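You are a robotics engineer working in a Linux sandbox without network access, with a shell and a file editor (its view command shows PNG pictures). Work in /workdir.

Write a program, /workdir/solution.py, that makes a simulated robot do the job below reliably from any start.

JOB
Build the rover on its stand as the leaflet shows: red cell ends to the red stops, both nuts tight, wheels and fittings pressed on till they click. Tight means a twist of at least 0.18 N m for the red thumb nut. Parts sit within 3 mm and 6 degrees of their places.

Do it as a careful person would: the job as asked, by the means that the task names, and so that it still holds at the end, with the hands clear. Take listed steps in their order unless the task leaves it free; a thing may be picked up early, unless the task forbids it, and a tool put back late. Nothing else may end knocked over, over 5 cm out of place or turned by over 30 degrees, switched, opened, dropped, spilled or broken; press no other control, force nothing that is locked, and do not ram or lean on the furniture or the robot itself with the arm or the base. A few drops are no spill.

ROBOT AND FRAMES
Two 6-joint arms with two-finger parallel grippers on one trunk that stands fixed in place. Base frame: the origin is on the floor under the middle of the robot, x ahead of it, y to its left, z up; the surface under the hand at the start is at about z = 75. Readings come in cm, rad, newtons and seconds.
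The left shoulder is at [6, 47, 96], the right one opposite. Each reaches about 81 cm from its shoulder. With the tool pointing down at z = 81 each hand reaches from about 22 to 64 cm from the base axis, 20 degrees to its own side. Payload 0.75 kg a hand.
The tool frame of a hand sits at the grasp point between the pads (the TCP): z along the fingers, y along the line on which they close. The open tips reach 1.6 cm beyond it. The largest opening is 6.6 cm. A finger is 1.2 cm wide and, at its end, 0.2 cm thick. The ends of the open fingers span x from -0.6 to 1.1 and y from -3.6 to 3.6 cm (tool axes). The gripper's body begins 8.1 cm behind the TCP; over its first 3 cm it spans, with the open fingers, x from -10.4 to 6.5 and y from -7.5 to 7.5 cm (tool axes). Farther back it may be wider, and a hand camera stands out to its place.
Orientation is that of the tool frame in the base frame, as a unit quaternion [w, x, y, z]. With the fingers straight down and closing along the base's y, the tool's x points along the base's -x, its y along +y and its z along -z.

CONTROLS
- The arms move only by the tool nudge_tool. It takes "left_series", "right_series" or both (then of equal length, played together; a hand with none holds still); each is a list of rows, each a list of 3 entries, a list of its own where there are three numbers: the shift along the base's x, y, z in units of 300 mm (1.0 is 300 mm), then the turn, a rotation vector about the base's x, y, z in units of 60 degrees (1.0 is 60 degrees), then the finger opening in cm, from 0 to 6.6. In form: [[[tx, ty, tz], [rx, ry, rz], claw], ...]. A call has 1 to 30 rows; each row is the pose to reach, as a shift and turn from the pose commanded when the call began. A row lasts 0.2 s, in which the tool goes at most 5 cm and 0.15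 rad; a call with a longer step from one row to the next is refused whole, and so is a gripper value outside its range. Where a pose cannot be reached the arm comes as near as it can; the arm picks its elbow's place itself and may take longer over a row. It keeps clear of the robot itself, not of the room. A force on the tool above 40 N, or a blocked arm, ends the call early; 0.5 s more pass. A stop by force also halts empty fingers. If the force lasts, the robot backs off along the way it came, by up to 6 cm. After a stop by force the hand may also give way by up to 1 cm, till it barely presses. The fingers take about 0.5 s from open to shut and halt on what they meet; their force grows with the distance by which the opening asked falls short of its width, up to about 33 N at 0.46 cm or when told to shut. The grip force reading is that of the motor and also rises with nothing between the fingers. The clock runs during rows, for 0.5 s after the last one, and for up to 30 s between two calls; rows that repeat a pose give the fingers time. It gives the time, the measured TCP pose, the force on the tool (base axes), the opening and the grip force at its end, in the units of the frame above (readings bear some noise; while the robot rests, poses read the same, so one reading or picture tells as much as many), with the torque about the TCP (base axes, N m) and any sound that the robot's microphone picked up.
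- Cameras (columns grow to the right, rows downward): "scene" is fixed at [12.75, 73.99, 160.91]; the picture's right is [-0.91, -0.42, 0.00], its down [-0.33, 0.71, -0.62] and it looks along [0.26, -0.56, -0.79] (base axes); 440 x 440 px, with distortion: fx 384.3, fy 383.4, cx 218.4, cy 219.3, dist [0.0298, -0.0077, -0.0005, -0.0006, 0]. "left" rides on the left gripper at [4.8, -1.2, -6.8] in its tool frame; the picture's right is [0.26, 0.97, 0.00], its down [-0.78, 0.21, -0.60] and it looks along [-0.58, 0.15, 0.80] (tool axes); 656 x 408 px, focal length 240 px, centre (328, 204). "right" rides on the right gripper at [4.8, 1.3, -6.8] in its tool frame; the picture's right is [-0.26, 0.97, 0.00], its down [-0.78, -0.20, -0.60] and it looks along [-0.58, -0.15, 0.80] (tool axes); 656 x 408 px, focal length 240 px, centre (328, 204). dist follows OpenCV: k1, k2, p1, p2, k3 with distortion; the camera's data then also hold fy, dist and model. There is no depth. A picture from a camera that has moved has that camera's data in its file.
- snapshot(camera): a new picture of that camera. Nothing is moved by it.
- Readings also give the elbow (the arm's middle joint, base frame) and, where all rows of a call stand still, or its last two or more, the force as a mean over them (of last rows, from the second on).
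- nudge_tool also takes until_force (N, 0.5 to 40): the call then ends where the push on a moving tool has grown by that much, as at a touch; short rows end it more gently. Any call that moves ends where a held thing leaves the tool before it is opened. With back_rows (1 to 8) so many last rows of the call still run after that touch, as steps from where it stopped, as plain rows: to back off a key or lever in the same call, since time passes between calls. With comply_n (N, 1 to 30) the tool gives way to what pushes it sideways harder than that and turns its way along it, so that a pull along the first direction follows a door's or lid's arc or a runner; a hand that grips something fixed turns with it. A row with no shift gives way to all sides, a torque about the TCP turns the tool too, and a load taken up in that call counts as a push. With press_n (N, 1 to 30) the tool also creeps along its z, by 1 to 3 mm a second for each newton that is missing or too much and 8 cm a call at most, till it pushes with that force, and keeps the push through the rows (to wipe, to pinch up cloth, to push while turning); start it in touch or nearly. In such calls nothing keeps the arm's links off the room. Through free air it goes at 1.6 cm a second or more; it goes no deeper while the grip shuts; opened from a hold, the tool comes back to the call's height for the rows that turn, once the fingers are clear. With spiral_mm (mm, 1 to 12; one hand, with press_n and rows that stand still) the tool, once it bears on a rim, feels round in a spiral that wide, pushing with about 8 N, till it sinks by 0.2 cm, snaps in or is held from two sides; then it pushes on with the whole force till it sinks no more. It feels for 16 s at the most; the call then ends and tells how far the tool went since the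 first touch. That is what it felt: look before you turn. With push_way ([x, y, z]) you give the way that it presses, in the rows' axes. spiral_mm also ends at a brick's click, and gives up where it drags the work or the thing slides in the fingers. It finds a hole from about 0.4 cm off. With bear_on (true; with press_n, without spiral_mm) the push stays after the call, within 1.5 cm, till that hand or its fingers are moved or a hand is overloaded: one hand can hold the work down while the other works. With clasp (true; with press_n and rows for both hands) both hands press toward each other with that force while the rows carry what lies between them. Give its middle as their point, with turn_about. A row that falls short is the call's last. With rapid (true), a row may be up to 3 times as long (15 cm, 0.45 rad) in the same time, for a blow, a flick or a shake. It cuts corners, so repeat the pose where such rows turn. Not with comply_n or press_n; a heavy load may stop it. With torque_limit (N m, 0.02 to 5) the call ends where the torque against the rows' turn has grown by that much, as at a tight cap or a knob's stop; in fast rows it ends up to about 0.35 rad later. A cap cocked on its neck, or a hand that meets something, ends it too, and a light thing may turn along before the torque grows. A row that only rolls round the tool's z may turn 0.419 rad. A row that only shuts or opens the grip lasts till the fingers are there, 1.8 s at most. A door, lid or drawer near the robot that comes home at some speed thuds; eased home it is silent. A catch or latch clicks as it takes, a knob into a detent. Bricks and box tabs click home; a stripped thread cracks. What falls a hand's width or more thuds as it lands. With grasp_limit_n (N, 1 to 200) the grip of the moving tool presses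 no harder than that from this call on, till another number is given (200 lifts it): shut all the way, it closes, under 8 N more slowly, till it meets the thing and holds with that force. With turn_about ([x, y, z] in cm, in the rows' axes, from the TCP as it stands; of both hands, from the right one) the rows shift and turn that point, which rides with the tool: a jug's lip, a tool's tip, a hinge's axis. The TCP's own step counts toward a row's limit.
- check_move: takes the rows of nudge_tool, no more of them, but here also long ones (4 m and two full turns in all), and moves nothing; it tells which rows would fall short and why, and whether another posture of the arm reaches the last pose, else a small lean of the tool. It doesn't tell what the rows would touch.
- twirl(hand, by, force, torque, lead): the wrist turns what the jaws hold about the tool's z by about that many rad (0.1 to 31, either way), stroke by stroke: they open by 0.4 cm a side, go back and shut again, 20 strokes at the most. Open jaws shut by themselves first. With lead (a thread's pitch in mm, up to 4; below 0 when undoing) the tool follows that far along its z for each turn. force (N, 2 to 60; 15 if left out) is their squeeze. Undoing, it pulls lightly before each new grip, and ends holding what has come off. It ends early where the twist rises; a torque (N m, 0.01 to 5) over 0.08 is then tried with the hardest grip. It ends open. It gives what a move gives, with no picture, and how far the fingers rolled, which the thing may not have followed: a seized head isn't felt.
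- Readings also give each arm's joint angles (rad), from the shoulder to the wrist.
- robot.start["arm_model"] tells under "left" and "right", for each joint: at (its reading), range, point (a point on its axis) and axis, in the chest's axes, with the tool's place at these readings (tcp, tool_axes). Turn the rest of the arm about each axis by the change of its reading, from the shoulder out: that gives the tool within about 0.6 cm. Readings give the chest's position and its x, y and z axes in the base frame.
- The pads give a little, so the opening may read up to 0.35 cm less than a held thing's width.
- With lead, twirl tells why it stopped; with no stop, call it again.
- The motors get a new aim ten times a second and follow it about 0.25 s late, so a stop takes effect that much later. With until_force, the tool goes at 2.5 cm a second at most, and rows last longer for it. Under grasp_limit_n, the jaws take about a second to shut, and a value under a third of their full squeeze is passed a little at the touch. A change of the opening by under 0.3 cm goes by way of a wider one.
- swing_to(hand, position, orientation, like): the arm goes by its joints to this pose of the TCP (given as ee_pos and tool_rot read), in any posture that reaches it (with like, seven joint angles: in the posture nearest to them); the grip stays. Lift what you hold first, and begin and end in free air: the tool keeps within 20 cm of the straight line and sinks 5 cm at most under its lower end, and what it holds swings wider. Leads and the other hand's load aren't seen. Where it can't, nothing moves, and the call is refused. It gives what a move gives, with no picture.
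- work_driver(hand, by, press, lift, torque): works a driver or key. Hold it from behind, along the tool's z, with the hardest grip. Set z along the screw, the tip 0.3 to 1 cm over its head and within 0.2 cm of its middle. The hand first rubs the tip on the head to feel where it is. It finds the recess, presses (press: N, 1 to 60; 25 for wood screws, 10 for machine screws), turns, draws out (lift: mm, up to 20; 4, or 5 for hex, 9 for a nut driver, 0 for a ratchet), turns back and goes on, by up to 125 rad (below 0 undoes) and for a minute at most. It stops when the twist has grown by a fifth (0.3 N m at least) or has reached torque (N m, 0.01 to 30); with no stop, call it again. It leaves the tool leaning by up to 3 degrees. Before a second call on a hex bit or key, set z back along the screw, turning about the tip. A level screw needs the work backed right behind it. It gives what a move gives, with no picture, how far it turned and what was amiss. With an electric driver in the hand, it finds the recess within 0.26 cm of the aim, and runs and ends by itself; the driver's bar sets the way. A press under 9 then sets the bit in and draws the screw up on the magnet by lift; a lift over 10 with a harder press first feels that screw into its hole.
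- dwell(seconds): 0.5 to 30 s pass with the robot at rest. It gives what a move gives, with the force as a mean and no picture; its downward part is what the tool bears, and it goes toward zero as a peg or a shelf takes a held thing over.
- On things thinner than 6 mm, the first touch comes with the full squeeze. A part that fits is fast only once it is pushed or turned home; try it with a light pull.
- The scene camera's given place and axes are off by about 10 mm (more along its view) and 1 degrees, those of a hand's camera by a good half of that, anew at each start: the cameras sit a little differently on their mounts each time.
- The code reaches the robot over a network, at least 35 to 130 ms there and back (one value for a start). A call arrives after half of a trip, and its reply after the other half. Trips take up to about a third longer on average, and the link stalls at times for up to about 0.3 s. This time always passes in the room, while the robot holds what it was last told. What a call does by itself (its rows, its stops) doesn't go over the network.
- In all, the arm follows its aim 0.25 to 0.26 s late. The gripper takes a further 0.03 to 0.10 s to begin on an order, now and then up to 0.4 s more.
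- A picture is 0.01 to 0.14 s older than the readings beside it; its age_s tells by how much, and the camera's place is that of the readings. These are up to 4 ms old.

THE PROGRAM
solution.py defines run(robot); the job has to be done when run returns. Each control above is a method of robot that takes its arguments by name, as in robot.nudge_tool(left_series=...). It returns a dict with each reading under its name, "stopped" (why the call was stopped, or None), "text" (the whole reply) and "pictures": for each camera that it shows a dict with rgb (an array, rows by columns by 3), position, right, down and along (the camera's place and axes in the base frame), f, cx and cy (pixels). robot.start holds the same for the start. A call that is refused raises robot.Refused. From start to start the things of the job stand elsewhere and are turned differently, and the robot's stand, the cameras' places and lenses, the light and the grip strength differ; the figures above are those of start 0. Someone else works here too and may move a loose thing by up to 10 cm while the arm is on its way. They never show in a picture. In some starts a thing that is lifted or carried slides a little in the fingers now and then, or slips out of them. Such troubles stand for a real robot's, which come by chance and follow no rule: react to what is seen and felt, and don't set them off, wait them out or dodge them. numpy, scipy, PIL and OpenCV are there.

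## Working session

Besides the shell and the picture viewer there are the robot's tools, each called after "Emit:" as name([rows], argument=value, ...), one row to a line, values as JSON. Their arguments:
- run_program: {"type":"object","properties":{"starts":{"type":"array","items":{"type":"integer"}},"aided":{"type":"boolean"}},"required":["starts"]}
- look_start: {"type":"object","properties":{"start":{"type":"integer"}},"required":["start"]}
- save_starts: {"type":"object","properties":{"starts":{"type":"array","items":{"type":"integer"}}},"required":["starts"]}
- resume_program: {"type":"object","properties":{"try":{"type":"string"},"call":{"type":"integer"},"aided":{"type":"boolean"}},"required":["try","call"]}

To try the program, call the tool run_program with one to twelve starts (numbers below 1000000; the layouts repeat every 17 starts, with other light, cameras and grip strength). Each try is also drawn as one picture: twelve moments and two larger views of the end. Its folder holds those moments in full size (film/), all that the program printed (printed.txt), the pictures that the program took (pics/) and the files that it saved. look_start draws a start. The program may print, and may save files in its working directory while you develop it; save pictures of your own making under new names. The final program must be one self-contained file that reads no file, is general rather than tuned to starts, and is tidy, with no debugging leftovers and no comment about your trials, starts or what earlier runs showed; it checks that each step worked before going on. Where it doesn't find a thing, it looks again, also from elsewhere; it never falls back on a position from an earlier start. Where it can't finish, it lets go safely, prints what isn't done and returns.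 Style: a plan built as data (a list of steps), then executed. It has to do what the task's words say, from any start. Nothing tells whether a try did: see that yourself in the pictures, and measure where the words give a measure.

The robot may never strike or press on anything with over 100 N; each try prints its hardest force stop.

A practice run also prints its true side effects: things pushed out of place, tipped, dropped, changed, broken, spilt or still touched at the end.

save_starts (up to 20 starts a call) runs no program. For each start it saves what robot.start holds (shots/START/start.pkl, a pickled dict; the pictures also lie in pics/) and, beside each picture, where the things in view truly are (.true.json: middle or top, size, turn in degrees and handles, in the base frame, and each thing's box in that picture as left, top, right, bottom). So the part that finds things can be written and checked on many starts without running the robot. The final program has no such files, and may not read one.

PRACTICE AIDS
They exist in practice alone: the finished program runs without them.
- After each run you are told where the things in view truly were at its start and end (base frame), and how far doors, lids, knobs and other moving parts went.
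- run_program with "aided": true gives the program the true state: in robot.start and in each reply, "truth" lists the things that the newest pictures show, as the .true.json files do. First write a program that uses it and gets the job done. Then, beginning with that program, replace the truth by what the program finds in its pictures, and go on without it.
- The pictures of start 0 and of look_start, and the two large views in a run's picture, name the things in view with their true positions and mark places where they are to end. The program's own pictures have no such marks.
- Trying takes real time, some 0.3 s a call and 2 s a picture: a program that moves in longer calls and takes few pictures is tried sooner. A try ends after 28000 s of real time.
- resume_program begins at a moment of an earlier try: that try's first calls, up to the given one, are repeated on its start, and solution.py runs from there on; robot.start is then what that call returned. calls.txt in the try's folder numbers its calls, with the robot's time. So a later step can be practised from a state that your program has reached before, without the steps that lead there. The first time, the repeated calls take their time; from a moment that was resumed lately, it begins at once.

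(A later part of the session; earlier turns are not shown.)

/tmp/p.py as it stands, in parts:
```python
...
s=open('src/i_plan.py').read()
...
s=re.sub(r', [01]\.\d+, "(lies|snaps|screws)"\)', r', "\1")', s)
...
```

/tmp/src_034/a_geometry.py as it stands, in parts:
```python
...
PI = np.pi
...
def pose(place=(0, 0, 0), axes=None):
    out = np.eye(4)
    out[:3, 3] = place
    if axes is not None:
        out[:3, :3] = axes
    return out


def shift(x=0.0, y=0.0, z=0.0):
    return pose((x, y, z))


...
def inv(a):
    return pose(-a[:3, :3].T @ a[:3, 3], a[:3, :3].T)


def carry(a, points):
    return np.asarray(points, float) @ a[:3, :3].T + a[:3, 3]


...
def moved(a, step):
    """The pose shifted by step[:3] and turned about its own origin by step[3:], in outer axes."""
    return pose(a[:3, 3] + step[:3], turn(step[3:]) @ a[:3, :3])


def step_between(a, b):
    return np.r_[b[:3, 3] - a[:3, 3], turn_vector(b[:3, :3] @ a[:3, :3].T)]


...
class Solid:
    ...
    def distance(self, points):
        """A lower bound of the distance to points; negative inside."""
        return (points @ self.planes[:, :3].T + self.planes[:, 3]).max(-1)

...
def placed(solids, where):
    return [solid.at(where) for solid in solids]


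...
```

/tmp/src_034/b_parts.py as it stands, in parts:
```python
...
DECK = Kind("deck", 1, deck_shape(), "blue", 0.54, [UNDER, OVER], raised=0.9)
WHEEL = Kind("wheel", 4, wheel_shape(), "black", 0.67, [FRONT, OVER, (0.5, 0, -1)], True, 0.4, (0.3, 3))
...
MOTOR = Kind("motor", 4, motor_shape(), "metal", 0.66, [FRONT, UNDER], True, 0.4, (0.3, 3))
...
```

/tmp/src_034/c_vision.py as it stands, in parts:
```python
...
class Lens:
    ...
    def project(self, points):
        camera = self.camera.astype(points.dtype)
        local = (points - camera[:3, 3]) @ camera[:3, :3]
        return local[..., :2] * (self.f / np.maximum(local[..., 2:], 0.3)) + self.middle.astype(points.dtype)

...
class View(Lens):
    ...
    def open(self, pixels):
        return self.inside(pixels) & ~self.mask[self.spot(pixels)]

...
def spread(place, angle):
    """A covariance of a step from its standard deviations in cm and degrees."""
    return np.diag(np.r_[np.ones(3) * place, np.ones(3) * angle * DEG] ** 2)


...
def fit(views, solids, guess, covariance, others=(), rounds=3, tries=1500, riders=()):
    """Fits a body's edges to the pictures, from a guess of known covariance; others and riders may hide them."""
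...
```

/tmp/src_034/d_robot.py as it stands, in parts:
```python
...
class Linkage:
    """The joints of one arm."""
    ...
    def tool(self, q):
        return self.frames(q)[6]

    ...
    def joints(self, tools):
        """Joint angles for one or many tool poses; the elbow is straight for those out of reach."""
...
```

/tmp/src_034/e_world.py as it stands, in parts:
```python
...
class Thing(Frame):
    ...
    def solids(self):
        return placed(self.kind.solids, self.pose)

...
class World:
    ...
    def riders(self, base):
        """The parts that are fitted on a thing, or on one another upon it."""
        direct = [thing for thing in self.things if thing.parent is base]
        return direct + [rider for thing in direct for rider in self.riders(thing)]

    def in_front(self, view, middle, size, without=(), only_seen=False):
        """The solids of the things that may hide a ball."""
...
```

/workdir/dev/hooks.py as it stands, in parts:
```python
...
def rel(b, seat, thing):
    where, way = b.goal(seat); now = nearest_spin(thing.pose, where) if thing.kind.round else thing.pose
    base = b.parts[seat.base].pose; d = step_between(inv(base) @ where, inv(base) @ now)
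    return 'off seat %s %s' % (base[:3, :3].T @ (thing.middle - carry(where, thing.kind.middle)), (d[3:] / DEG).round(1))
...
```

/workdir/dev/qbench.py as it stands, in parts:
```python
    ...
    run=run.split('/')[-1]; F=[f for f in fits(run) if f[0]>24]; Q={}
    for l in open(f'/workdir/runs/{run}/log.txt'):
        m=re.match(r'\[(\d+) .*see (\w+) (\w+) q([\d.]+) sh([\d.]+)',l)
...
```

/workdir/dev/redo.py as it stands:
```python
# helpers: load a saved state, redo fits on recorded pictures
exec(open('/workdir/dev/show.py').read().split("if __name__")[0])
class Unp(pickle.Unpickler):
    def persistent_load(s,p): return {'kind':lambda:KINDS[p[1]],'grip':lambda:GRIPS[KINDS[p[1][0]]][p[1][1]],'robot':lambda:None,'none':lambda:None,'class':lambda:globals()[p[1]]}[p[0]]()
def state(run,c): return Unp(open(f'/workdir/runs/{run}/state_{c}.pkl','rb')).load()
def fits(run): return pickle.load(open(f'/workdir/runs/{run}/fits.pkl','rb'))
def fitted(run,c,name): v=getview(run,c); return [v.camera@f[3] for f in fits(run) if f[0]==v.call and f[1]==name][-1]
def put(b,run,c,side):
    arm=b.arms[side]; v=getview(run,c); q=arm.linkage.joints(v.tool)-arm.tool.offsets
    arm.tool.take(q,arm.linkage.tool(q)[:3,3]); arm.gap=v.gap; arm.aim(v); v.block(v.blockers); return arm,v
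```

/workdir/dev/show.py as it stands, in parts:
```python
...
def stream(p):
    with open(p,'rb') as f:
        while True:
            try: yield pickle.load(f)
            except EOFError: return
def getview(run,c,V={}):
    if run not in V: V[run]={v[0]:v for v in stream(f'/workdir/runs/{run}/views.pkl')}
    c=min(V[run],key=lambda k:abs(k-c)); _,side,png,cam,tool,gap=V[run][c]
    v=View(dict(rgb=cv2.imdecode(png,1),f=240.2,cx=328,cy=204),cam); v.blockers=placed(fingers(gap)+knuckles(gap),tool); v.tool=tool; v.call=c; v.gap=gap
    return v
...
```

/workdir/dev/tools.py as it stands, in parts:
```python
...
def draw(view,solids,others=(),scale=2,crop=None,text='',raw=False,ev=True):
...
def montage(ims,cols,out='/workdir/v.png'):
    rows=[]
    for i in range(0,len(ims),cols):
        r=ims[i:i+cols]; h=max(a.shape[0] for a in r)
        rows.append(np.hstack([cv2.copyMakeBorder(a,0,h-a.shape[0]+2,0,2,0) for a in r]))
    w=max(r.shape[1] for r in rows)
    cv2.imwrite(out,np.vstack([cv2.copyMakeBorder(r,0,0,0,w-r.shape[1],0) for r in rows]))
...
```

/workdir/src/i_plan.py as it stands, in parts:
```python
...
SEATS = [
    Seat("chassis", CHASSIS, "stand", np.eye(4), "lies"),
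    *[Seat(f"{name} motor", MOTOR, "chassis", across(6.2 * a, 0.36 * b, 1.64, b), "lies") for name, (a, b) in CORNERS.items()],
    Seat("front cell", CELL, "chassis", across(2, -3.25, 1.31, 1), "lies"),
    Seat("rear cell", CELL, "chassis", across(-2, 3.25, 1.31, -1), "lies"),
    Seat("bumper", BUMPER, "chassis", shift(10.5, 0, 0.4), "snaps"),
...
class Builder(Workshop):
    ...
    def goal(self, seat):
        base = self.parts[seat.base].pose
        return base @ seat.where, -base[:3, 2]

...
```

```bash
cd /workdir; awk -F'[][ ]' '$2>=763 && $2<=885' runs/034_start49/log.txt | grep  "see deck\|route\|settled\|TROUBLE" | cut -c1-150 | head -30; python dev/show.py 034_start49 786 791 807 813
```

```text
[763 1152s]   see deck True q0.98 sh0.54 n192 d [ 0.01 -0.   -0.01] [0.  0.2 0.1]
[763 1152s] route wheel [59.86 10.72 78.31] left grip 1 lean 37 relay None
[766 1160s]   see deck True q0.67 sh0.24 n110 d [ 0.   -0.   -0.04] [-0.  -0.1  0. ]
[774 1169s]   settled [-0.07 -0.01 -0.06] [ 0.1  0.1 -0.1] F [ 1.1 -2.   0.2]
[777 1172s]   settled [-0.04  0.08  0.09] [ 0.1 -0.   0.3] F [ 0.5 -1.  -2.3]
[782 1185s]   see deck True q0.76 sh0.50 n231 d [0.01 0.01 0.07] [-0.2 -0.   0. ]
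[784 1187s]   see deck True q0.71 sh0.47 n125 d [ 0.02 -0.01 -0.02] [-0.1 -0.1 -0.1]
[786 1188s]   see deck True q0.75 sh0.47 n125 d [-0.   -0.    0.02] [-0.1 -0.1  0. ]
[787 1190s]   settled [-0.1   0.04  0.03] [ 0.  -0.1  0.3] F [ 7.3 -2.8 -1.7]
[789 1191s]   see deck True q0.76 sh0.46 n125 d [-0.01  0.    0.03] [-0.1 -0.  -0. ]
[791 1192s]   see deck True q0.79 sh0.46 n118 d [ 0.   -0.    0.02] [-0.1 -0.   0. ]
[793 1193s]   see deck True q0.86 sh0.45 n112 d [-0.01  0.    0.02] [-0.1 -0.1  0. ]
[795 1197s]   see deck True q0.78 sh0.46 n126 d [-0.02  0.    0.01] [-0.1 -0.   0. ]
[797 1201s]   see deck True q0.85 sh0.45 n116 d [-0.03  0.02  0.02] [-0.1 -0.   0.1]
[799 1204s]   see deck True q0.80 sh0.45 n120 d [-0.05  0.03  0.01] [-0.1 -0.   0.1]
[801 1206s]   see deck True q0.79 sh0.46 n110 d [-0.04  0.02 -0.01] [-0.1 -0.   0.1]
[803 1209s]   see deck True q0.74 sh0.46 n112 d [-0.01 -0.   -0.03] [0.  0.  0.1]
[805 1213s]   see deck True q0.80 sh0.45 n100 d [ 0.   -0.01 -0.03] [0.  0.  0.2]
[807 1216s]   see deck True q0.74 sh0.44 n91 d [-0.05  0.02 -0.01] [-0.   0.   0.1]
[809 1218s]   see deck True q0.78 sh0.44 n103 d [-0.05  0.01 -0.01] [-0.   0.   0.2]
[811 1222s]   see deck True q0.74 sh0.44 n98 d [-0.02 -0.   -0.01] [-0.   0.   0.2]
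[813 1225s]   see deck True q0.70 sh0.43 n100 d [-0.04  0.01 -0.  ] [0.  0.  0.2]
[815 1227s]   see deck True q0.70 sh0.50 n120 d [-0.08  0.06  0.  ] [-0.  -0.   0.1]
[817 1228s]   see deck True q0.72 sh0.47 n114 d [-0.05  0.02  0.  ] [-0.1  0.   0.1]
[821 1233s]   settled [ 0.04 -0.04 -0.06] [-0.1 -0.   0. ] F [-5.2  2.7  0.9]
[823 1234s]   see deck True q0.75 sh0.45 n95 d [-0.03 -0.   -0.02] [-0.   0.   0.3]
[825 1235s]   see deck True q0.84 sh0.45 n85 d [-0.03 -0.01 -0.01] [-0.1  0.1  0.5]
[827 1236s]   see deck True q0.84 sh0.44 n94 d [-0.03  0.01  0.  ] [-0.   0.1  0.3]
[829 1240s]   see deck True q0.91 sh0.45 n108 d [-0.11  0.06  0.06] [-0.2  0.   0.5]
[831 1244s]   see deck True q0.80 sh0.45 n107 d [-0.04  0.02  0.01] [-0.1 -0.   0.2]
```

View /workdir/v.png

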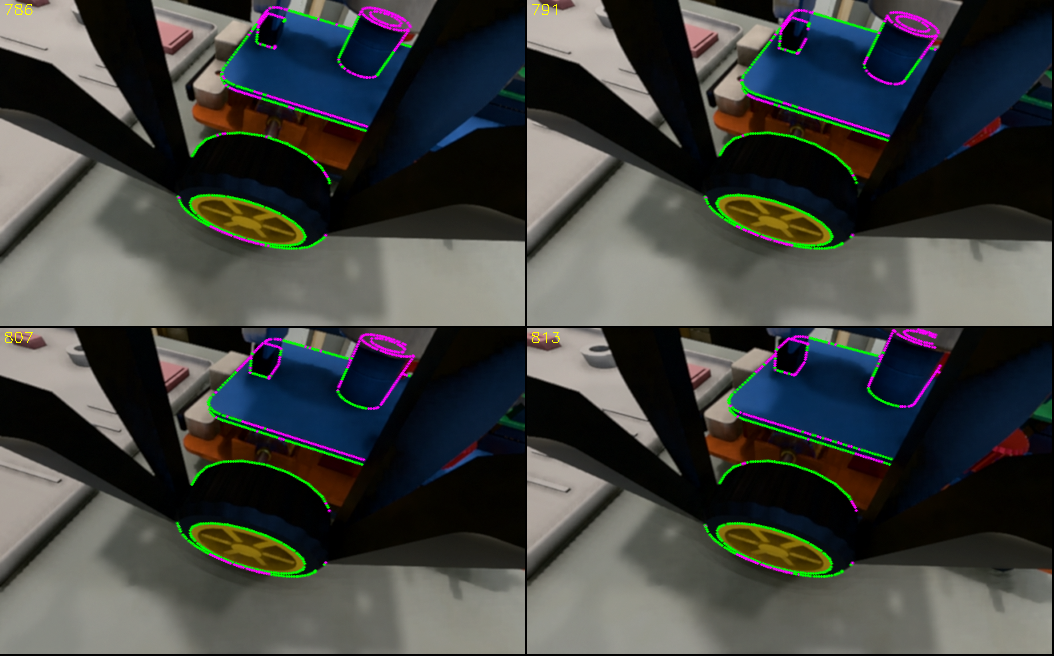

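```bash
cd /workdir; cat > /tmp/c6.py <<'EOF'
exec(open('/workdir/dev/redo.py').read())
def shaft(run,st,calls,name):
    b=state(run,st); m=b.parts[name+' motor']; rel=inv(b.parts['deck'].pose)@m.pose; print('motor in deck',rel[:3,3].round(2),rel[:3,2].round(3), 'chassis in deck',step_between(shift(z=-3),inv(b.parts['deck'].pose)@b.parts['chassis'].pose).round(3))
    out=[]
    for c in calls:
        v=getview(run,c); D=fitted(run,c,'deck'); W=fitted(run,c,'wheel'); M=D@rel
        px=v.project(carry(M,np.array([0,0,6.3]))); crop=[int(px[0]-70),int(px[1]-45),int(px[0]+70),int(px[1]+95)]
        v.rgb[:]=255*(v.rgb/255).clip(0,1)**0.6
        out.append(draw(v,placed(MOTOR.solids[2:],M)+placed(WHEEL.solids,W),placed(DECK.solids,D),scale=3.2,crop=crop,text=str(c)))
        print(c,(inv(M)@W)[:3,3].round(2))
    return out
if __name__=='__main__': montage(shaft('034_start49',763,(782,784,786),'front left'),3)
EOF
python /tmp/c6.py; sed -n 1,30p dev/tools.py
```

```text
motor in deck [ 6.2   0.34 -1.39] [-0.01  1.   -0.01] chassis in deck [ 0.   -0.07 -0.03 -0.    0.    0.01]
782 [-2.57  0.7   7.65]
784 [0.42 0.21 7.04]
786 [0.04 0.03 7.26]
import sys,glob,pickle,json,os,time
for _f in sorted(glob.glob('/workdir/src/*.py')): exec(compile(open(_f).read(),_f,'exec'),globals())
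np.set_printoptions(precision=2,suppress=True,linewidth=170)
def campose(p): return pose(p['position'],Rotation.from_matrix(np.array([p['right'],p['down'],p['along']]).T).as_matrix())
def draw(view,solids,others=(),scale=2,crop=None,text='',raw=False,ev=True):
    im=np.clip(view.rgb,0,255).astype(np.uint8)[:,:,::-1]
    o=Outline(view,solids,others,spacing=3,most=1500)
    if crop is None:
        if o.count: lo=o.pixels.min(0)-14; hi=o.pixels.max(0)+14
        else: lo,hi=np.array([0,0]),np.array([656,408])
        crop=[int(max(0,lo[0])),int(max(0,lo[1])),int(min(656,hi[0])),int(min(408,hi[1]))]
    if scale>50: scale=min(scale/(crop[2]-crop[0]),0.75*scale/(crop[3]-crop[1]))
    im=cv2.resize(im[crop[1]:crop[3],crop[0]:crop[2]],None,fx=scale,fy=scale,interpolation=cv2.INTER_CUBIC)
    if not raw and o.count:
        s,e=o.evidence(3); good=match(s,e,np.zeros(o.count),1.)[2]
        for p,g in zip(o.pixels,good):
            q=((p-crop[:2]+0.5)*scale-0.5)*16
            cv2.circle(im,(int(q[0]),int(q[1])),14,(0,255,0) if g>0.3 else (255,0,255),-1,cv2.LINE_AA,4)
    im=im[::-1,::-1].copy(); cv2.putText(im,text,(3,14),0,0.5,(0,255,255),1)
    return im
def montage(ims,cols,out='/workdir/v.png'):
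    rows=[]
    for i in range(0,len(ims),cols):
        r=ims[i:i+cols]; h=max(a.shape[0] for a in r)
        rows.append(np.hstack([cv2.copyMakeBorder(a,0,h-a.shape[0]+2,0,2,0) for a in r]))
    w=max(r.shape[1] for r in rows)
    cv2.imwrite(out,np.vstack([cv2.copyMakeBorder(r,0,0,0,w-r.shape[1],0) for r in rows]))
def ortho(view,where,xs,ys,z,ppc=40,grid=True):
    X,Y=np.meshgrid(np.arange(xs[0],xs[1],1/ppc),np.arange(ys[1],ys[0],-1/ppc))
    px=view.project(carry(where,np.stack([X,Y,np.full_like(X,z)],-1))).astype(np.float32)
```

View /workdir/v.png

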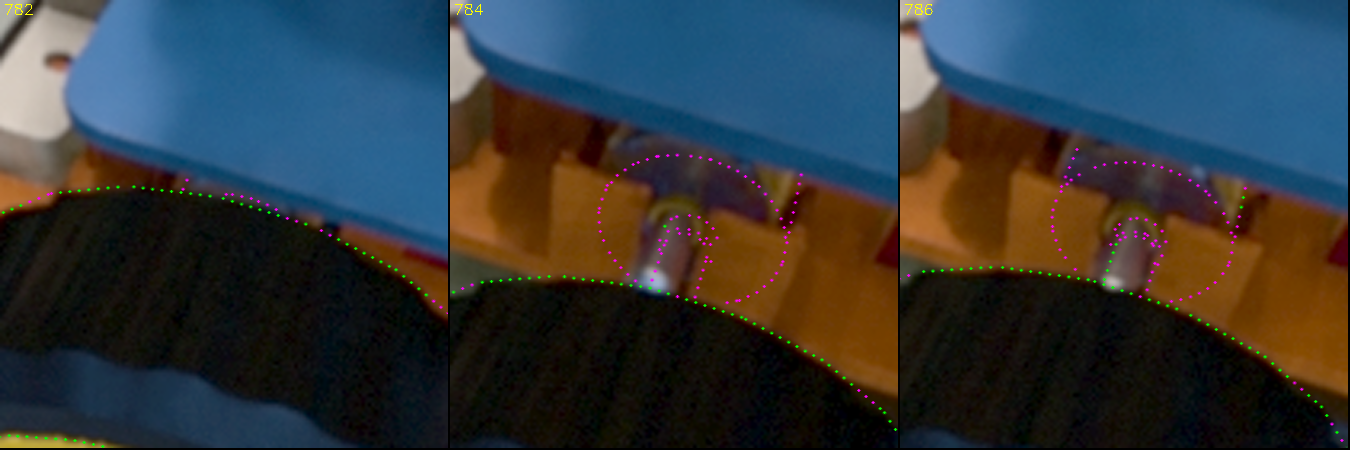

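```bash
cd /workdir; cat > dev/wheels.py <<'EOF'
import re,glob,sys
name=sys.argv[1]
for f in sorted(glob.glob('/workdir/runs/03[1-9]_*/log.txt')+glob.glob('/workdir/runs/04*/log.txt')):
    if len(sys.argv)>2 and f.split('/')[-2][:3]<sys.argv[2]: continue
    out=[];cur=None
    for l in open(f):
        if 'STATE' in l:
            if cur: out.append(cur)
            cur=dict(n=re.sub(r'.*STATE (fit the )?| rss.*|\n','',l),rubs=[],enters=0,last='',tr=0) if name in l and 'fit' in l else None
        elif cur:
            if 'rubbed' in l: cur['rubs'].append(float(l.split('rubbed')[1].split()[0]))
            if '] enter' in l: cur['enters']+=1
            if 'TROUBLE' in l: cur['tr']+=1
            if 'misfit' in l and 'SEATED' not in cur and not cur.get('done'): cur['last']=l.split('misfit')[1].split()[1]
            if 'enter True' in l: cur['done']=1
    if cur: out.append(cur)
    if out: print(f.split('/')[-2],' | '.join('%s e%d r%d/%.2f off%s%s'%(''.join(w[0] for w in c['n'].split()[:2]),c['enters'],len(c['rubs']),max(c['rubs']+[0]),c['last'],' T%d'%c['tr'] if c['tr'] else '') for c in out))
EOF
python dev/wheels.py wheel; awk -F'[][ ]' '$2>=900 && $2<=1020' runs/034_start48/log.txt | grep "STATE\|route\|misfit\|enter\|TROUBLE\|see deck" | cut -c1-110 | head -60
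```

```text
031_start38 fl e5 r0/0.00 off0.18 | fr e1 r0/0.00 off0.15 | rl e2 r0/0.00 off0.07 | rr e4 r0/0.00 off0.08
031_start51 fl e1 r0/0.00 off0.09 | fr e32 r0/0.00 off0.19 T2 | rl e4 r0/0.00 off0.08 | rr e1 r0/0.00 off0.10
033_start42 fl e1 r0/0.00 off0.13 | fr e1 r0/0.00 off0.13 | rl e1 r0/0.00 off0.26 | rr e1 r0/0.00 off0.08
033_start44 fl e1 r1/0.11 off0.27 | fr e1 r0/0.00 off0.14 | rl e1 r0/0.00 off0.12 | rr e1 r0/0.00 off0.18
033_start56 fl e1 r1/0.11 off0.02 | fr e1 r2/0.22 off0.22 | rl e1 r0/0.00 off0.24 | rr e1 r1/0.11 off0.23
033_start60 fl e1 r1/0.11 off0.11 | fr e0 r0/0.00 off T2
034_start45 fl e1 r0/0.00 off0.13 | fr e1 r0/0.00 off0.03 | rl e1 r0/0.00 off0.05 | rr e1 r0/0.00 off0.06
034_start48 fl e1 r2/0.22 off0.14 | fr e4 r7/0.33 off0.09 T6
034_start49 fl e24 r17/0.44 off0.19 T6
034_start50 fl e1 r1/0.11 off0.08 | fr e1 r0/0.00 off0.01 | rl e1 r1/0.11 off0.18 T1 | rr e1 r1/0.11 off0.27 T1
034_start60 fl e1 r1/0.11 off0.08 | fr e1 r1/0.11 off0.26 | rl e1 r1/0.11 off0.05 T2 | rr e23 r50/0.55 off0.16 T6
034_start63 fl e1 r6/0.66 off0.14 | fr e1 r1/0.11 off0.11 | rl e1 r1/0.11 off0.20 | rr e1 r0/0.00 off0.14
[901 1346s]   see deck True q0.94 sh0.51 n167 d [ 0.04 -0.02 -0.02] [ 0.  -0.   0.1]
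[912 1357s]   misfit 1.61 0.13 0.2 off seat [-0.1  -0.08  1.61] [ 0.1 -0.2 -0. ]
[914 1358s]   see deck True q0.93 sh0.51 n159 d [ 0.   -0.04 -0.02] [ 0.1 -0.1  0.2]
[914 1358s]   misfit 1.22 0.41 0.4 off seat [0.41 0.04 1.22] [-0.4  0.1 -0. ]
[916 1360s]   see deck True q0.92 sh0.51 n166 d [-0.01  0.   -0.02] [ 0.1  0.1 -0.3]
[916 1360s]   misfit 1.04 0.33 0.1 off seat [ 0.33 -0.03  1.04] [ 0.1 -0.1 -0. ]
[918 1361s]   see deck True q0.88 sh0.51 n159 d [-0.01 -0.01 -0.01] [ 0.   0.  -0.1]
[918 1361s]   misfit 1.05 0.32 0.6 off seat [ 0.3  -0.05  1.05] [ 0.4 -0.5  0. ]
[920 1365s]   see deck True q0.86 sh0.51 n167 d [-0.06 -0.04 -0.03] [ 0.   0.1 -0.3]
[920 1365s]   misfit 0.79 0.41 0.7 off seat [0.43 0.05 0.79] [ 0.1  0.7 -0. ]
[922 1366s]   see deck True q0.83 sh0.50 n158 d [-0.05 -0.03 -0.01] [ 0.1  0.1 -0.3]
[922 1366s]   misfit 0.79 0.44 0.4 off seat [0.42 0.04 0.79] [ 0.1 -0.4  0. ]
[924 1370s]   see deck True q0.88 sh0.51 n170 d [-0.04 -0.03 -0.02] [ 0.1  0.1 -0.5]
[924 1370s]   misfit 0.76 0.45 1.2 off seat [ 0.47 -0.07  0.76] [ 0.7  0.9 -0. ]
[926 1374s]   see deck True q0.83 sh0.50 n162 d [-0.03 -0.02 -0.01] [ 0.1  0.1 -0.4]
[926 1374s]   misfit 0.72 0.53 0.9 off seat [ 0.55 -0.09  0.72] [ 0.6  0.7 -0. ]
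[928 1378s]   see deck True q0.88 sh0.45 n142 d [-0.1  -0.05  0.  ] [ 0.1  0.1 -0.4]
[928 1378s]   misfit -0.12 1.32 2.3 off seat [ 1.36  0.25 -0.12] [0.4 2.3 0. ]
[928 1378s] enter False
[928 1378s]   misfit -0.12 1.32 2.3 off seat [ 1.36  0.25 -0.12] [0.4 2.3 0. ]
[930 1380s]   see deck True q0.79 sh0.45 n101 d [-0.1  -0.08 -0.05] [ 0.  -0.1 -0.2]
[932 1381s]   see deck True q0.81 sh0.50 n142 d [-0.07 -0.04 -0.03] [ 0.1  0.1 -0.4]
[936 1386s]   misfit 1.47 0.07 0.3 off seat [-0.01  0.07  1.47] [ 0.  -0.3 -0. ]
[938 1387s]   see deck True q0.82 sh0.52 n168 d [-0.04 -0.01 -0.03] [ 0.1  0.1 -0.5]
[938 1387s]   misfit 1.16 0.21 0.7 off seat [ 0.2  -0.08  1.16] [ 0.7  0.2 -0. ]
[940 1388s]   see deck True q0.87 sh0.52 n180 d [-0.05 -0.03 -0.01] [ 0.1  0.2 -0.6]
[940 1388s]   misfit 0.91 0.17 0.8 off seat [0.15 0.08 0.91] [ 0.7  0.4 -0. ]
[942 1390s]   see deck True q0.82 sh0.52 n176 d [-0.03 -0.   -0.01] [ 0.1  0.1 -0.4]
[942 1390s]   misfit 0.76 0.11 0.8 off seat [ 0.09 -0.07  0.76] [ 0.7 -0.4 -0. ]
[944 1391s]   see deck True q0.89 sh0.51 n170 d [-0.05 -0.01 -0.03] [ 0.1  0.2 -0.5]
[944 1391s]   misfit 0.79 0.11 0.8 off seat [ 0.06 -0.09  0.79] [ 0.6 -0.6 -0. ]
[946 1395s]   see deck True q0.90 sh0.53 n177 d [-0.07 -0.04 -0.05] [ 0.1  0.2 -0.6]
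[946 1395s]   misfit 0.68 0.16 1.2 off seat [ 0.19 -0.02  0.68] [0.7 1.  0. ]
[948 1398s]   see deck True q0.86 sh0.53 n179 d [-0.06 -0.04 -0.01] [ 0.1  0.2 -0.5]
[948 1398s]   misfit 0.61 0.26 1.3 off seat [ 0.28 -0.08  0.61] [0.8 1.  0. ]
[950 1402s]   see deck False q0.21 sh0.52 n179 d [0. 0. 0.] [0. 0. 0.]
[950 1402s]   misfit 0.30 0.38 0.8 off seat [0.39 0.09 0.3 ] [0.1 0.8 0. ]
[963 1422s] enter False
[963 1422s]   misfit -0.35 0.30 2.0 off seat [-0.31 -0.19 -0.35] [ 0.4 -2.  -0. ]
[965 1424s]   see deck False q0.16 sh0.52 n153 d [0. 0. 0.] [0. 0. 0.]
[967 1425s]   see deck False q0.17 sh0.53 n160 d [0. 0. 0.] [0. 0. 0.]
[973 1432s]   misfit 1.57 0.06 0.5 off seat [-0.05 -0.05  1.57] [ 0.3 -0.3 -0. ]
[975 1433s]   see deck False q0.14 sh0.52 n154 d [0. 0. 0.] [0. 0. 0.]
[975 1433s]   misfit 1.17 0.21 0.0 off seat [0.04 0.21 1.17] [ 0. -0.  0.]
[977 1434s]   see deck False q0.18 sh0.52 n164 d [0. 0. 0.] [0. 0. 0.]
[977 1434s]   misfit 0.85 0.11 0.2 off seat [-0.08  0.08  0.85] [ 0.1 -0.1  0. ]
[979 1436s]   see deck False q0.19 sh0.53 n160 d [0. 0. 0.] [0. 0. 0.]
[979 1436s]   misfit 0.51 0.23 0.1 off seat [0.07 0.22 0.51] [ 0.1 -0.1 -0. ]
[981 1437s]   see deck False q0.15 sh0.52 n169 d [0. 0. 0.] [0. 0. 0.]
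[981 1437s]   misfit 0.17 0.20 0.1 off seat [-0.    0.2   0.17] [ 0.1 -0.  -0. ]
[987 1444s] enter False
[987 1444s]   misfit -0.53 0.09 0.3 off seat [ 0.07  0.05 -0.53] [ 0.3  0.  -0. ]
[989 1446s]   see deck False q0.14 sh0.52 n149 d [0. 0. 0.] [0. 0. 0.]
[991 1447s]   see deck False q0.19 sh0.52 n146 d [0. 0. 0.] [0. 0. 0.]
[993 1449s]   misfit 1.55 0.01 0.1 off seat [ 0.01 -0.01  1.55] [0.1 0.1 0. ]
[995 1450s]   see deck False q0.15 sh0.53 n161 d [0. 0. 0.] [0. 0. 0.]
[995 1450s]   misfit 1.11 0.14 0.2 off seat [-0.01 -0.13  1.11] [-0.2 -0.1 -0. ]
[997 1452s]   see deck False q0.16 sh0.52 n158 d [0. 0. 0.] [0. 0. 0.]
[997 1452s]   misfit 0.70 0.07 0.1 off seat [0.06 0.03 0.7 ] [-0.1 -0.1 -0. ]
[999 1453s]   see deck False q0.17 sh0.53 n161 d [0. 0. 0.] [0. 0. 0.]
```

```bash
cd /workdir; grep -n "STATE fit the rear right wheel" runs/034_start60/log.txt; awk -F'[][ ]' '$2>=1060 && $2<=1160' runs/034_start60/log.txt | grep "STATE\|route\|misfit\|enter\|TROUBLE\|rubbed\|see deck" | awk '/see deck/{d=$5" "$6" "$7; next} {print $0, d; d=""}' | cut -c1-120 | sed 's/off seat//' | head -48
```

```text
1047:[1058 1629s] STATE fit the rear right wheel rss 242 MB
[1079 1662s]   misfit 1.42 0.07 0.3  [ 0.04 -0.05  1.42] [-0.3  0.   0. ] True q0.80 sh0.45
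[1081 1663s]   misfit 1.27 0.28 0.5  [-0.23  0.15  1.27] [ 0.5 -0.3  0. ] 
[1083 1664s]   misfit 1.14 0.34 0.9  [-0.17  0.26  1.14] [0.8 0.3 0. ] 
[1084 1668s]   rubbed 0.11 [-0.27 -0.09 -0.18] [-0.5  0.2  0.1] F [ 1.3 -2.5 -1.8] gap 5.85 
[1085 1668s]   misfit 1.02 0.24 0.5  [-0.21  0.1   1.02] [-0.1  0.5  0. ] 
[1086 1672s]   rubbed 0.22 [-0.39  0.02 -0.23] [-0.3  0.1  0.1] F [ 2.6 -1.  -1.2] gap 5.85 
[1087 1672s]   misfit 1.00 0.28 0.4  [-0.22  0.16  1.  ] [-0.1  0.4 -0. ] 
[1088 1676s]   rubbed 0.33 [-0.47  0.01 -0.36] [-0.5  0.4  0.2] F [ 2.9 -0.8 -1.9] gap 5.85 
[1089 1676s]   misfit 1.00 0.28 0.5  [-0.23  0.14  1.  ] [-0.1  0.5 -0. ] 
[1090 1680s]   rubbed 0.44 [-0.44 -0.79 -0.91] [-1.8  0.7 -0.2] F [ 6.8  5.4 -2.3] gap 5.85 
[1091 1680s]   misfit 0.19 0.63 1.8  [-0.53 -0.23  0.19] [-1.2  1.3  0. ] 
[1103 1696s] enter False 
[1103 1696s]   misfit -0.47 0.98 1.7  [-0.87  0.45 -0.47] [ 1.6 -0.5  0. ] 
[1109 1702s]   misfit 1.43 0.06 0.4  [-0.05  0.    1.43] [-0.1  0.4 -0. ] 
[1111 1703s]   misfit 0.79 0.24 0.0  [-0.21 -0.12  0.79] [ 0.  0. -0.] 
[1113 1704s]   misfit 0.37 0.34 0.4  [-0.33  0.04  0.37] [0.2 0.4 0. ] 
[1118 1711s] enter False 
[1118 1711s]   misfit -0.45 0.33 0.6  [-0.31  0.07 -0.45] [0.4 0.4 0. ] 
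[1126 1718s]   misfit 1.53 0.02 0.1  [-0.01  0.01  1.53] [ 0.   0.1 -0. ] 
[1128 1720s]   misfit 0.99 0.10 0.1  [ 0.04 -0.1   0.99] [ 0.1 -0.1  0. ] 
[1130 1721s]   misfit 0.63 0.12 0.5  [-0.09  0.07  0.63] [ 0.4 -0.3 -0. ] 
[1132 1722s]   misfit 0.35 0.21 0.7  [-0.11  0.16  0.35] [0.7 0.  0. ] 
[1138 1730s] enter False 
[1138 1730s]   misfit -0.44 0.25 0.3  [-0.16  0.19 -0.44] [0.1 0.3 0. ] 
[1144 1735s]   misfit 1.61 0.06 0.2  [0.05 0.03 1.61] [ 0.2 -0.1 -0. ] 
[1146 1736s]   misfit 1.06 0.23 0.3  [-0.23 -0.06  1.06] [ 0.3 -0.1  0. ] 
[1148 1738s]   misfit 0.58 0.25 0.2  [-0.24  0.05  0.58] [ 0.2 -0.1 -0. ] 
[1150 1739s]   misfit 0.14 0.28 0.5  [-0.25  0.09  0.14] [0.3 0.3 0. ] 
[1155 1746s] enter False 
[1155 1746s]   misfit -0.47 0.34 0.2  [-0.31  0.13 -0.47] [0.2 0.  0. ] 
[1157 1747s] TROUBLE fit the rear right wheel the rear right wheel doesn't go in insert < mount 
```

```bash
cd /workdir; awk -F'[][ ]' '$2>=1058 && $2<=1080' runs/034_start60/log.txt | cut -c1-120 | head -20; python dev/show.py 034_start60 1075 1081. 1091. 1113.
```

```text
[1058 1629s]   see deck True q1.14 sh0.68 n519 d [0.02 0.02 0.01] [-0.  -0.2 -0.4]
[1058 1629s]   see wheel True q1.16 sh1.00 n148 d [ 0.08  0.07 -0.11] [-0.7 -0.4  0.1]
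[1058 1629s]   misfit 0.17 0.06 0.7 off seat [-0.06 -0.02  0.17] [-0.6 -0.4 -0. ]
[1058 1629s] SEATED rear left wheel True off seat [-0.06 -0.02  0.17] [-0.6 -0.4 -0. ]
[1058 1629s] STATE fit the rear right wheel rss 242 MB
[1058 1629s] route wheel [ 60.2  -23.87  78.25] right grip 10 lean 23 relay None
[1060 1634s]   see wheel False q0.53 sh1.00 n69 d [0. 0. 0.] [0. 0. 0.]
[1060 1634s] relocate wheel True [ 60.75 -24.49  78.12]
[1062 1637s]   see wheel True q1.26 sh1.00 n101 d [ 0.06  0.01 -0.05] [-0.2  0.3 -0.1]
[1063 1638s]   settled [ 0.08  0.01 -0.05] [ 0.2  0.1 -0.3] F [-4.8 -1.5  0.3]
[1066 1641s]   settled [-0.1  -0.13  0.03] [0.1 0.3 0.2] F [ 6.1  1.  -1.6]
[1067 1643s]   jaws right (0,) gap 5.85
[1071 1654s]   see deck True q0.80 sh0.45 n142 d [ 0.21 -0.23 -0.09] [ 0.   0.3 -0.4]
[1071 1654s]   see wheel True q1.23 sh1.00 n123 d [ 0.07  0.11 -0.06] [-4.2  0.8 -1.6]
[1073 1656s]   see wheel True q1.35 sh1.00 n129 d [ 0.01  0.   -0.01] [-1.5  0.2 -0.5]
[1075 1658s]   see wheel True q1.31 sh1.00 n133 d [ 0.   -0.   -0.01] [-1.6 -0.  -0.6]
[1077 1659s]   see wheel True q1.29 sh1.00 n135 d [ 0. -0. -0.] [-0.8  0.  -0.2]
[1079 1662s]   settled [ 0.07 -0.08 -0.01] [-0.2  0.1 -0.3] F [-0.1 -1.  -0.4]
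[1079 1662s]   misfit 1.42 0.07 0.3 off seat [ 0.04 -0.05  1.42] [-0.3  0.   0. ]
[1080 1663s]   bore [-0.27  0.39 -0.08] [0.4 0.1 0.1] F [-3.6 -7.3  1.6] gap 5.85
```

View /workdir/v.png

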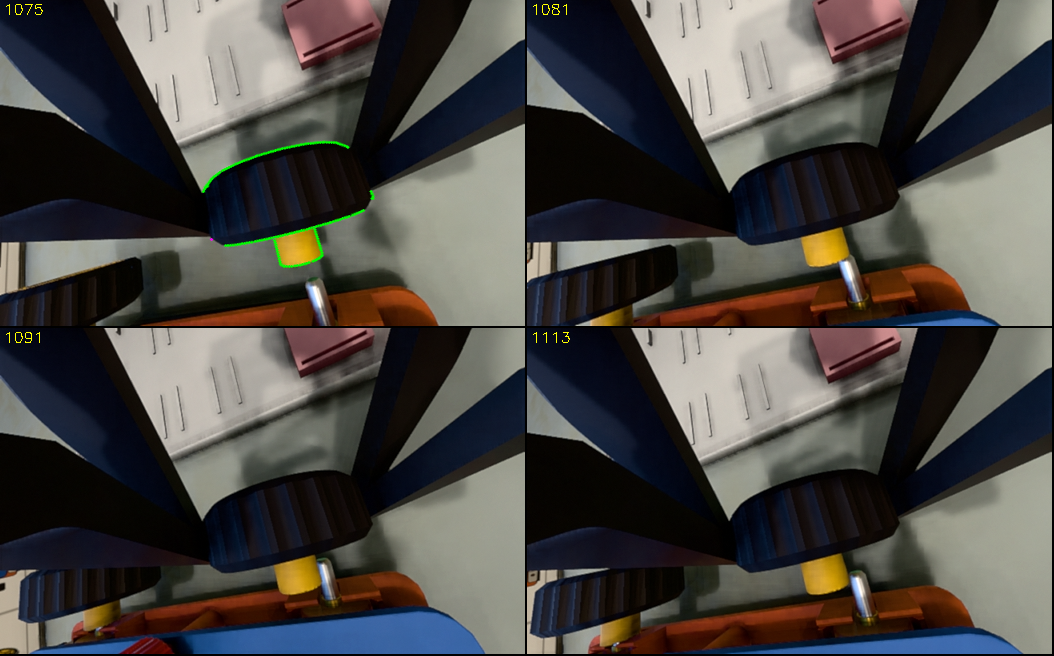

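```bash
cd /workdir; cat > /tmp/c7.py <<'EOF'
exec(open('/workdir/dev/redo.py').read())
import re
def cases(run):
    st=None
    for l in open(f'/workdir/runs/{run}/log.txt'):
        c=int(l[1:].split()[0]) if l[0]=='[' else None
        if 'STATE' in l: st=(c,re.sub(r'.*STATE (fit the )?| rss.*|\n','',l)) if 'wheel' in l else None; L=[]; bad=False
        elif st and 'misfit' in l: L.append((c,[float(x) for x in l.split('off seat')[1].split(']')[0].strip(' [').split()]))
        elif st and ('enter False' in l or 'TROUBLE' in l): bad=True
        elif st and 'enter True' in l and not bad: yield st,[x for x in L if x[1][2]<0.85][-1:]; st=None
def local(b,v,seat,base,W,R=None,cov=spread((.2,.2,.15),(.6,.6,1))):
    T=b.parts[base]; where=T.pose; riders=b.world.riders(T); load=[s for r in riders for s in placed(r.kind.solids,inv(where)@r.pose)]
    S=T.kind.solids+load; G=b.goal(seat)[0]; p=carry(inv(where),G[:3,3]); far=[]
    if R: far=[s for s in S if s.distance(p[None])[0]>R]; S=[s for s in S if s not in far]
    others=placed(WHEEL.solids,W)+b.world.in_front(v,T.middle,T.kind.size,[T,*riders])
    f=fit([v],S,where,cov,others,riders=far)
    G=f.pose@inv(where)@G
    return (inv(G)@W)[:3,3],f
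if __name__=='__main__':
  E=[]
  for run in '033_start42 033_start44 033_start56 034_start45 034_start50 034_start60 034_start63 034_start48'.split():
    for (c0,name),L in cases(run):
      for c,off in L:
        b=state(run,c0); seat=next(s for s in SEATS if s.name==name); v=getview(run,c); W=fitted(run,c,'wheel')
        r=[local(b,v,seat,*a[:1],W,*a[1:]) for a in (('deck',),('chassis',),('chassis',4),('chassis',2.2))]
        print(run[-2:],c,name[:10].ljust(10),'filter',np.array(off),*['| %s s%.2f n%d'%(o[:2],f.score,f.count) for o,f in r]); E.append([off[:2]]+[o[:2] for o,f in r])
  print(np.sqrt((np.array(E)**2).mean(0)),np.array(E).mean(0))
EOF
python /tmp/c7.py
```

```text
42 728 front left filter [-0.12 -0.08  0.25] | [-0.12 -0.01] s0.45 n109 | [-0.22 -0.02] s0.40 n86 | [-0.17 -0.04] s0.46 n228 | [-0.04 -0.09] s0.39 n171
42 762 front righ filter [-0.12  0.01  0.32] | [-0.11  0.  ] s0.57 n174 | [-0.16  0.04] s0.50 n113 | [-0.15  0.04] s0.51 n237 | [-0.16  0.01] s0.55 n149
42 795 rear left  filter [-0.02 -0.26  0.28] | [-0.03 -0.29] s0.52 n47 | [-0.03 -0.26] s0.00 n0 | [-0.09 -0.23] s0.46 n139 | [-0.13 -0.31] s0.44 n117
42 845 rear right filter [0.04 0.04 0.25] | [0.05 0.  ] s0.45 n223 | [-0.01  0.1 ] s0.40 n98 | [0.04 0.04] s0.53 n262 | [ 0.08 -0.03] s0.48 n148
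44 741 front left filter [-0.17 -0.2   0.39] | [-0.22 -0.07] s0.49 n145 | [-0.18 -0.04] s0.43 n130 | [-0.18 -0.06] s0.47 n290 | [ 0.03 -0.24] s0.51 n199
44 776 front righ filter [ 0.02 -0.14  0.25] | [-0.01 -0.14] s0.44 n222 | [-0.03 -0.01] s0.37 n162 | [-0.04  0.  ] s0.41 n311 | [ 0.19 -0.04] s0.33 n205
44 811 rear left  filter [ 0.03 -0.12  0.23] | [ 0.16 -0.24] s0.44 n44 | [ 0.15 -0.21] s0.47 n16 | [ 0.15 -0.1 ] s0.58 n116 | [0.14 0.09] s0.50 n92
44 864 rear right filter [-0.19 -0.02  0.1 ] | [-0.13 -0.11] s0.44 n16 | [-0.18 -0.01] s0.00 n0 | [-0.14 -0.13] s0.61 n45 | [-0.11 -0.11] s0.71 n61
56 956 front left filter [ 0.04 -0.    0.28] | [ 0.04 -0.07] s0.48 n106 | [-0.03 -0.04] s0.44 n75 | [-0.05 -0.03] s0.46 n215 | [ 0.41 -0.09] s0.54 n175
56 1025 front righ filter [ 0.07 -0.23  0.18] | [ 0.16 -0.34] s0.28 n60 | [ 0.27 -0.28] s0.25 n22 | [ 0.04 -0.39] s0.40 n126 | [ 0.08 -0.52] s0.39 n151
56 1083 rear left  filter [ 0.   -0.23  0.32] | [ 0.01 -0.24] s0.00 n0 | [ 0.01 -0.24] s0.00 n0 | [ 0.07 -0.24] s0.48 n99 | [ 0.12 -0.15] s0.42 n140
56 1118 rear right filter [ 0.03 -0.2  -0.04] | [ 0.02 -0.2 ] s0.41 n43 | [-0.  -0.2] s0.42 n41 | [0.39 0.3 ] s0.47 n116 | [ 0.08 -0.12] s0.44 n259
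45 793 front left filter [-0.12  0.07  0.14] | [-0.14  0.08] s0.48 n137 | [-0.03 -0.06] s0.37 n125 | [-0.21  0.02] s0.45 n250 | [-0.38  0.16] s0.54 n178
45 822 front righ filter [0.01 0.02 0.21] | [0.04 0.03] s0.55 n179 | [0.03 0.04] s0.46 n120 | [0.05 0.04] s0.48 n246 | [-0.01 -0.02] s0.49 n173
45 852 rear left  filter [-0.01 -0.05  0.07] | [ 0.02 -0.08] s0.53 n45 | [-0.01 -0.13] s0.46 n17 | [-0.08 -0.15] s0.44 n142 | [-0.29 -0.25] s0.45 n115
45 905 rear right filter [-0.02 -0.07  0.22] | [-0.01 -0.07] s0.45 n209 | [-0.1 -0. ] s0.38 n96 | [-0.   -0.05] s0.51 n262 | [ 0.17 -0.17] s0.50 n142
50 777 front left filter [-0.07  0.02  0.11] | [-0.13  0.05] s0.46 n154 | [-0.14  0.04] s0.38 n122 | [-0.04  0.01] s0.47 n280 | [ 0.09 -0.08] s0.43 n183
50 811 front righ filter [-0.    0.    0.24] | [ 0.04 -0.01] s0.51 n244 | [0.08 0.02] s0.40 n156 | [0.12 0.08] s0.45 n318 | [0.21 0.06] s0.47 n194
60 916 front left filter [-0.06  0.02  0.25] | [-0.18  0.03] s0.56 n167 | [-0.14 -0.02] s0.51 n110 | [-0.09  0.  ] s0.54 n174 | [-0.22 -0.01] s0.62 n112
60 973 front righ filter [-0.25 -0.07  0.23] | [-0.21 -0.21] s0.55 n60 | [-0.12 -0.12] s0.58 n49 | [-0.02 -0.  ] s0.58 n181 | [-0.02  0.01] s0.51 n210
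63 937 front righ filter [-0.06 -0.02  0.36] | [-0.09 -0.07] s0.00 n0 | [-0.09 -0.07] s0.00 n0 | [-0.13 -0.13] s0.48 n113 | [-0.12 -0.08] s0.53 n138
63 994 rear left  filter [-0.17 -0.01  0.26] | [-0.2  -0.02] s0.00 n0 | [-0.2  -0.02] s0.00 n0 | [-0.05 -0.11] s0.54 n125 | [-0.06 -0.1 ] s0.48 n158
63 1040 rear right filter [-0.13 -0.08  0.31] | [ 0.09 -0.13] s0.52 n72 | [ 0.08 -0.12] s0.37 n65 | [-0.09 -0.05] s0.47 n242 | [-0.16 -0.01] s0.48 n451
48 851 front left filter [-0.05 -0.09  0.37] | [-0.07 -0.03] s0.46 n200 | [-0.1   0.01] s0.38 n181 | [-0.16  0.02] s0.43 n365 | [-0.18  0.05] s0.46 n264
[[0.1  0.12]
 [0.12 0.14]
 [0.12 0.12]
 [0.13 0.14]
 [0.18 0.16]] [[-0.06 -0.07]
 [-0.04 -0.09]
 [-0.05 -0.07]
 [-0.03 -0.05]
 [-0.01 -0.08]]
```

```bash
cd /workdir; cat dev/cmds.py; cat > /tmp/p1.py <<'EOF'
exec(open('/workdir/dev/redo.py').read())
def moves(run,side):
    L=Linkage(side); b=state(run,0); T=L.tool(b.arms[side].command); q0=b.arms[side].command; last=b.arms[side].joints; out=[]
    for c,k,kw,r in stream(f'/workdir/runs/{run}/replies.pkl'):
        rows=kw.get(side+'_series')
        if not rows: continue
        q=np.delete(r[side+'_joint angles'],2); ex=L.joints(pose(r[side+'_ee_pos'],L.tool(q)[:3,:3])); q=ex if np.abs(ex-q).max()<.01 else q
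        if r['stopped'] or any('out of reach' in a for a in r): return out
        Q=np.array([q0]+[L.joints(moved(T,np.r_[np.array(p)*30,np.array(w)*PI/3])) for p,w,_ in rows]); T=L.tool(Q[-1]); d=np.diff(Q,axis=0)
        s=np.array([np.sign(d[np.abs(d[:,j])>2e-4,j][-1]) if (np.abs(d[:,j])>2e-4).any() else 0 for j in range(6)])
        out.append((c,Q[-1],q,s,q-last)); q0=Q[-1]; last=q
    return out
if __name__=='__main__':
  import re
  for run in sorted(os.listdir('/workdir/runs'))[-16:]:
    contact={int(l[1:].split()[0]) for l in open(f'/workdir/runs/{run}/log.txt') if re.search('bore|rubbed|roll|jaws',l)}
    for side in ('left','right'):
        M=[m for m in moves(run,side)]; A=[[] for _ in range(6)]
        for a,b in zip(M,M[1:]):
            if a[0] in contact or b[0] in contact or np.abs(a[1]-b[1]).max()>.15: continue
            for j in range(6):
                if a[3][j]*b[3][j]<0 and a[4][j]*a[3][j]>.001 and b[4][j]*b[3][j]>.001: A[j].append(b[3][j]*((b[1]-b[2])[j]-(a[1]-a[2])[j])/2)
        if min(map(len,A))>2: print(run[-2:],side[0],len(M),' '.join('%4.1f±%.1f'%(np.median(x)*1e3,1.48e3*np.median(np.abs(x-np.median(x)))) for x in A),min(map(len,A)))
EOF
python /tmp/p1.py
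```

```text
exec(open('/workdir/dev/redo.py').read())
def series(run,side='left'):
    """call, commanded joints, measured joints, force, claw; the command is rebuilt from the saved states"""
    L=Linkage(side); S={int(f.split('_')[-1][:-4]):f for f in glob.glob(f'/workdir/runs/{run}/state_*.pkl')}; out=[]; T=None
    for n,k,kw,r in stream(f'/workdir/runs/{run}/replies.pkl'):
        if n-1 in S: T=L.tool(state(run,n-1).arms[side].command)
        if side+'_series' in kw and T is not None:
            p,w,c=kw[side+'_series'][-1]; T=moved(T,np.r_[np.array(p)*30,np.array(w)*PI/3])
            out.append((n,L.joints(T),np.delete(r[side+'_joint angles'],2),np.array(r[side+'_contact_force']),len(kw[side+'_series']),r[side+'_ee_pos'],r[side+'_tool_rot']))
    return out
if __name__=='__main__':
    A=series(sys.argv[1]); a,b=int(sys.argv[2]),int(sys.argv[3])
    for p,c in zip(A,A[1:]):
        if a<=c[0]<=b: print(c[0],c[4],'dcmd',np.rint(1000*(c[1]-p[1])).astype(int),'dq',np.rint(1000*(c[2]-p[2])).astype(int),'q-cmd',np.rint(1000*(c[2]-c[1])).astype(int),np.round(np.array(c[5])-p[5],2),c[3])
36 l 545  4.4±1.3 10.6±3.9  6.1±1.3  0.3±1.9 -0.0±2.5  2.6±1.8 22
41 l 308  4.1±0.8  8.0±1.9  6.5±1.9  1.0±1.1  0.2±2.3  2.2±2.7 6
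42 l 596  5.6±1.7  8.7±1.1  6.0±1.5  0.8±1.9  0.5±1.9  2.3±2.4 20
44 l 631  3.5±1.4  9.7±2.7  5.8±3.0  0.2±1.6  1.0±2.3  2.7±2.3 29
56 l 726  4.3±1.6 11.2±2.9  3.9±3.5  0.4±1.5 -0.2±2.7  2.3±2.2 33
56 r 163  4.3±1.7 13.2±3.1  6.5±5.2  0.9±2.9 -0.1±2.4  1.7±2.6 7
60 l 845  4.4±1.4 11.8±1.8  4.5±3.7  0.1±1.6 -0.2±2.5  2.5±2.4 32
63 l 1098  4.9±1.2 12.3±2.5  5.0±3.3  0.5±1.4 -0.5±2.3  3.2±2.5 18
36 l 457  4.7±1.7 11.2±2.1  5.6±2.0  0.1±2.1  1.4±2.8  2.6±1.8 5
41 l 557  4.5±0.8  9.9±2.6  6.1±1.4  1.6±1.1  0.2±1.3  2.5±2.2 14
45 l 634  3.7±1.0  8.5±4.7  5.9±2.3  0.8±2.0 -0.2±1.6  1.8±2.6 15
48 l 779  4.7±1.4 12.4±3.7  5.6±3.8  1.2±1.5  0.1±2.7  2.9±2.2 23
49 l 980  5.2±0.9 13.5±3.6  5.8±2.8  0.8±1.4  0.3±2.4  2.6±2.1 29
50 l 607  3.6±1.1 10.6±2.9  4.1±3.1  0.8±2.0  0.1±2.7  2.8±1.8 19
50 r 62  4.0±0.9 12.8±1.1  3.1±4.3  2.3±0.7 -1.5±2.1  2.0±2.3 4
60 l 713  4.3±1.5 11.5±1.9  4.6±3.3  0.4±1.4 -0.1±2.6  2.4±2.2 26
60 r 105  6.0±0.6 12.6±1.3  6.0±1.7  2.0±1.0  0.2±1.6  4.6±1.9 4
63 l 664  5.0±3.0 12.5±1.9  5.4±3.3  0.7±1.5 -0.3±2.3  2.9±2.5 19
63 r 146  3.8±1.1 12.8±1.6  5.6±2.8  1.0±2.0  0.1±3.1  3.5±1.9 6
```

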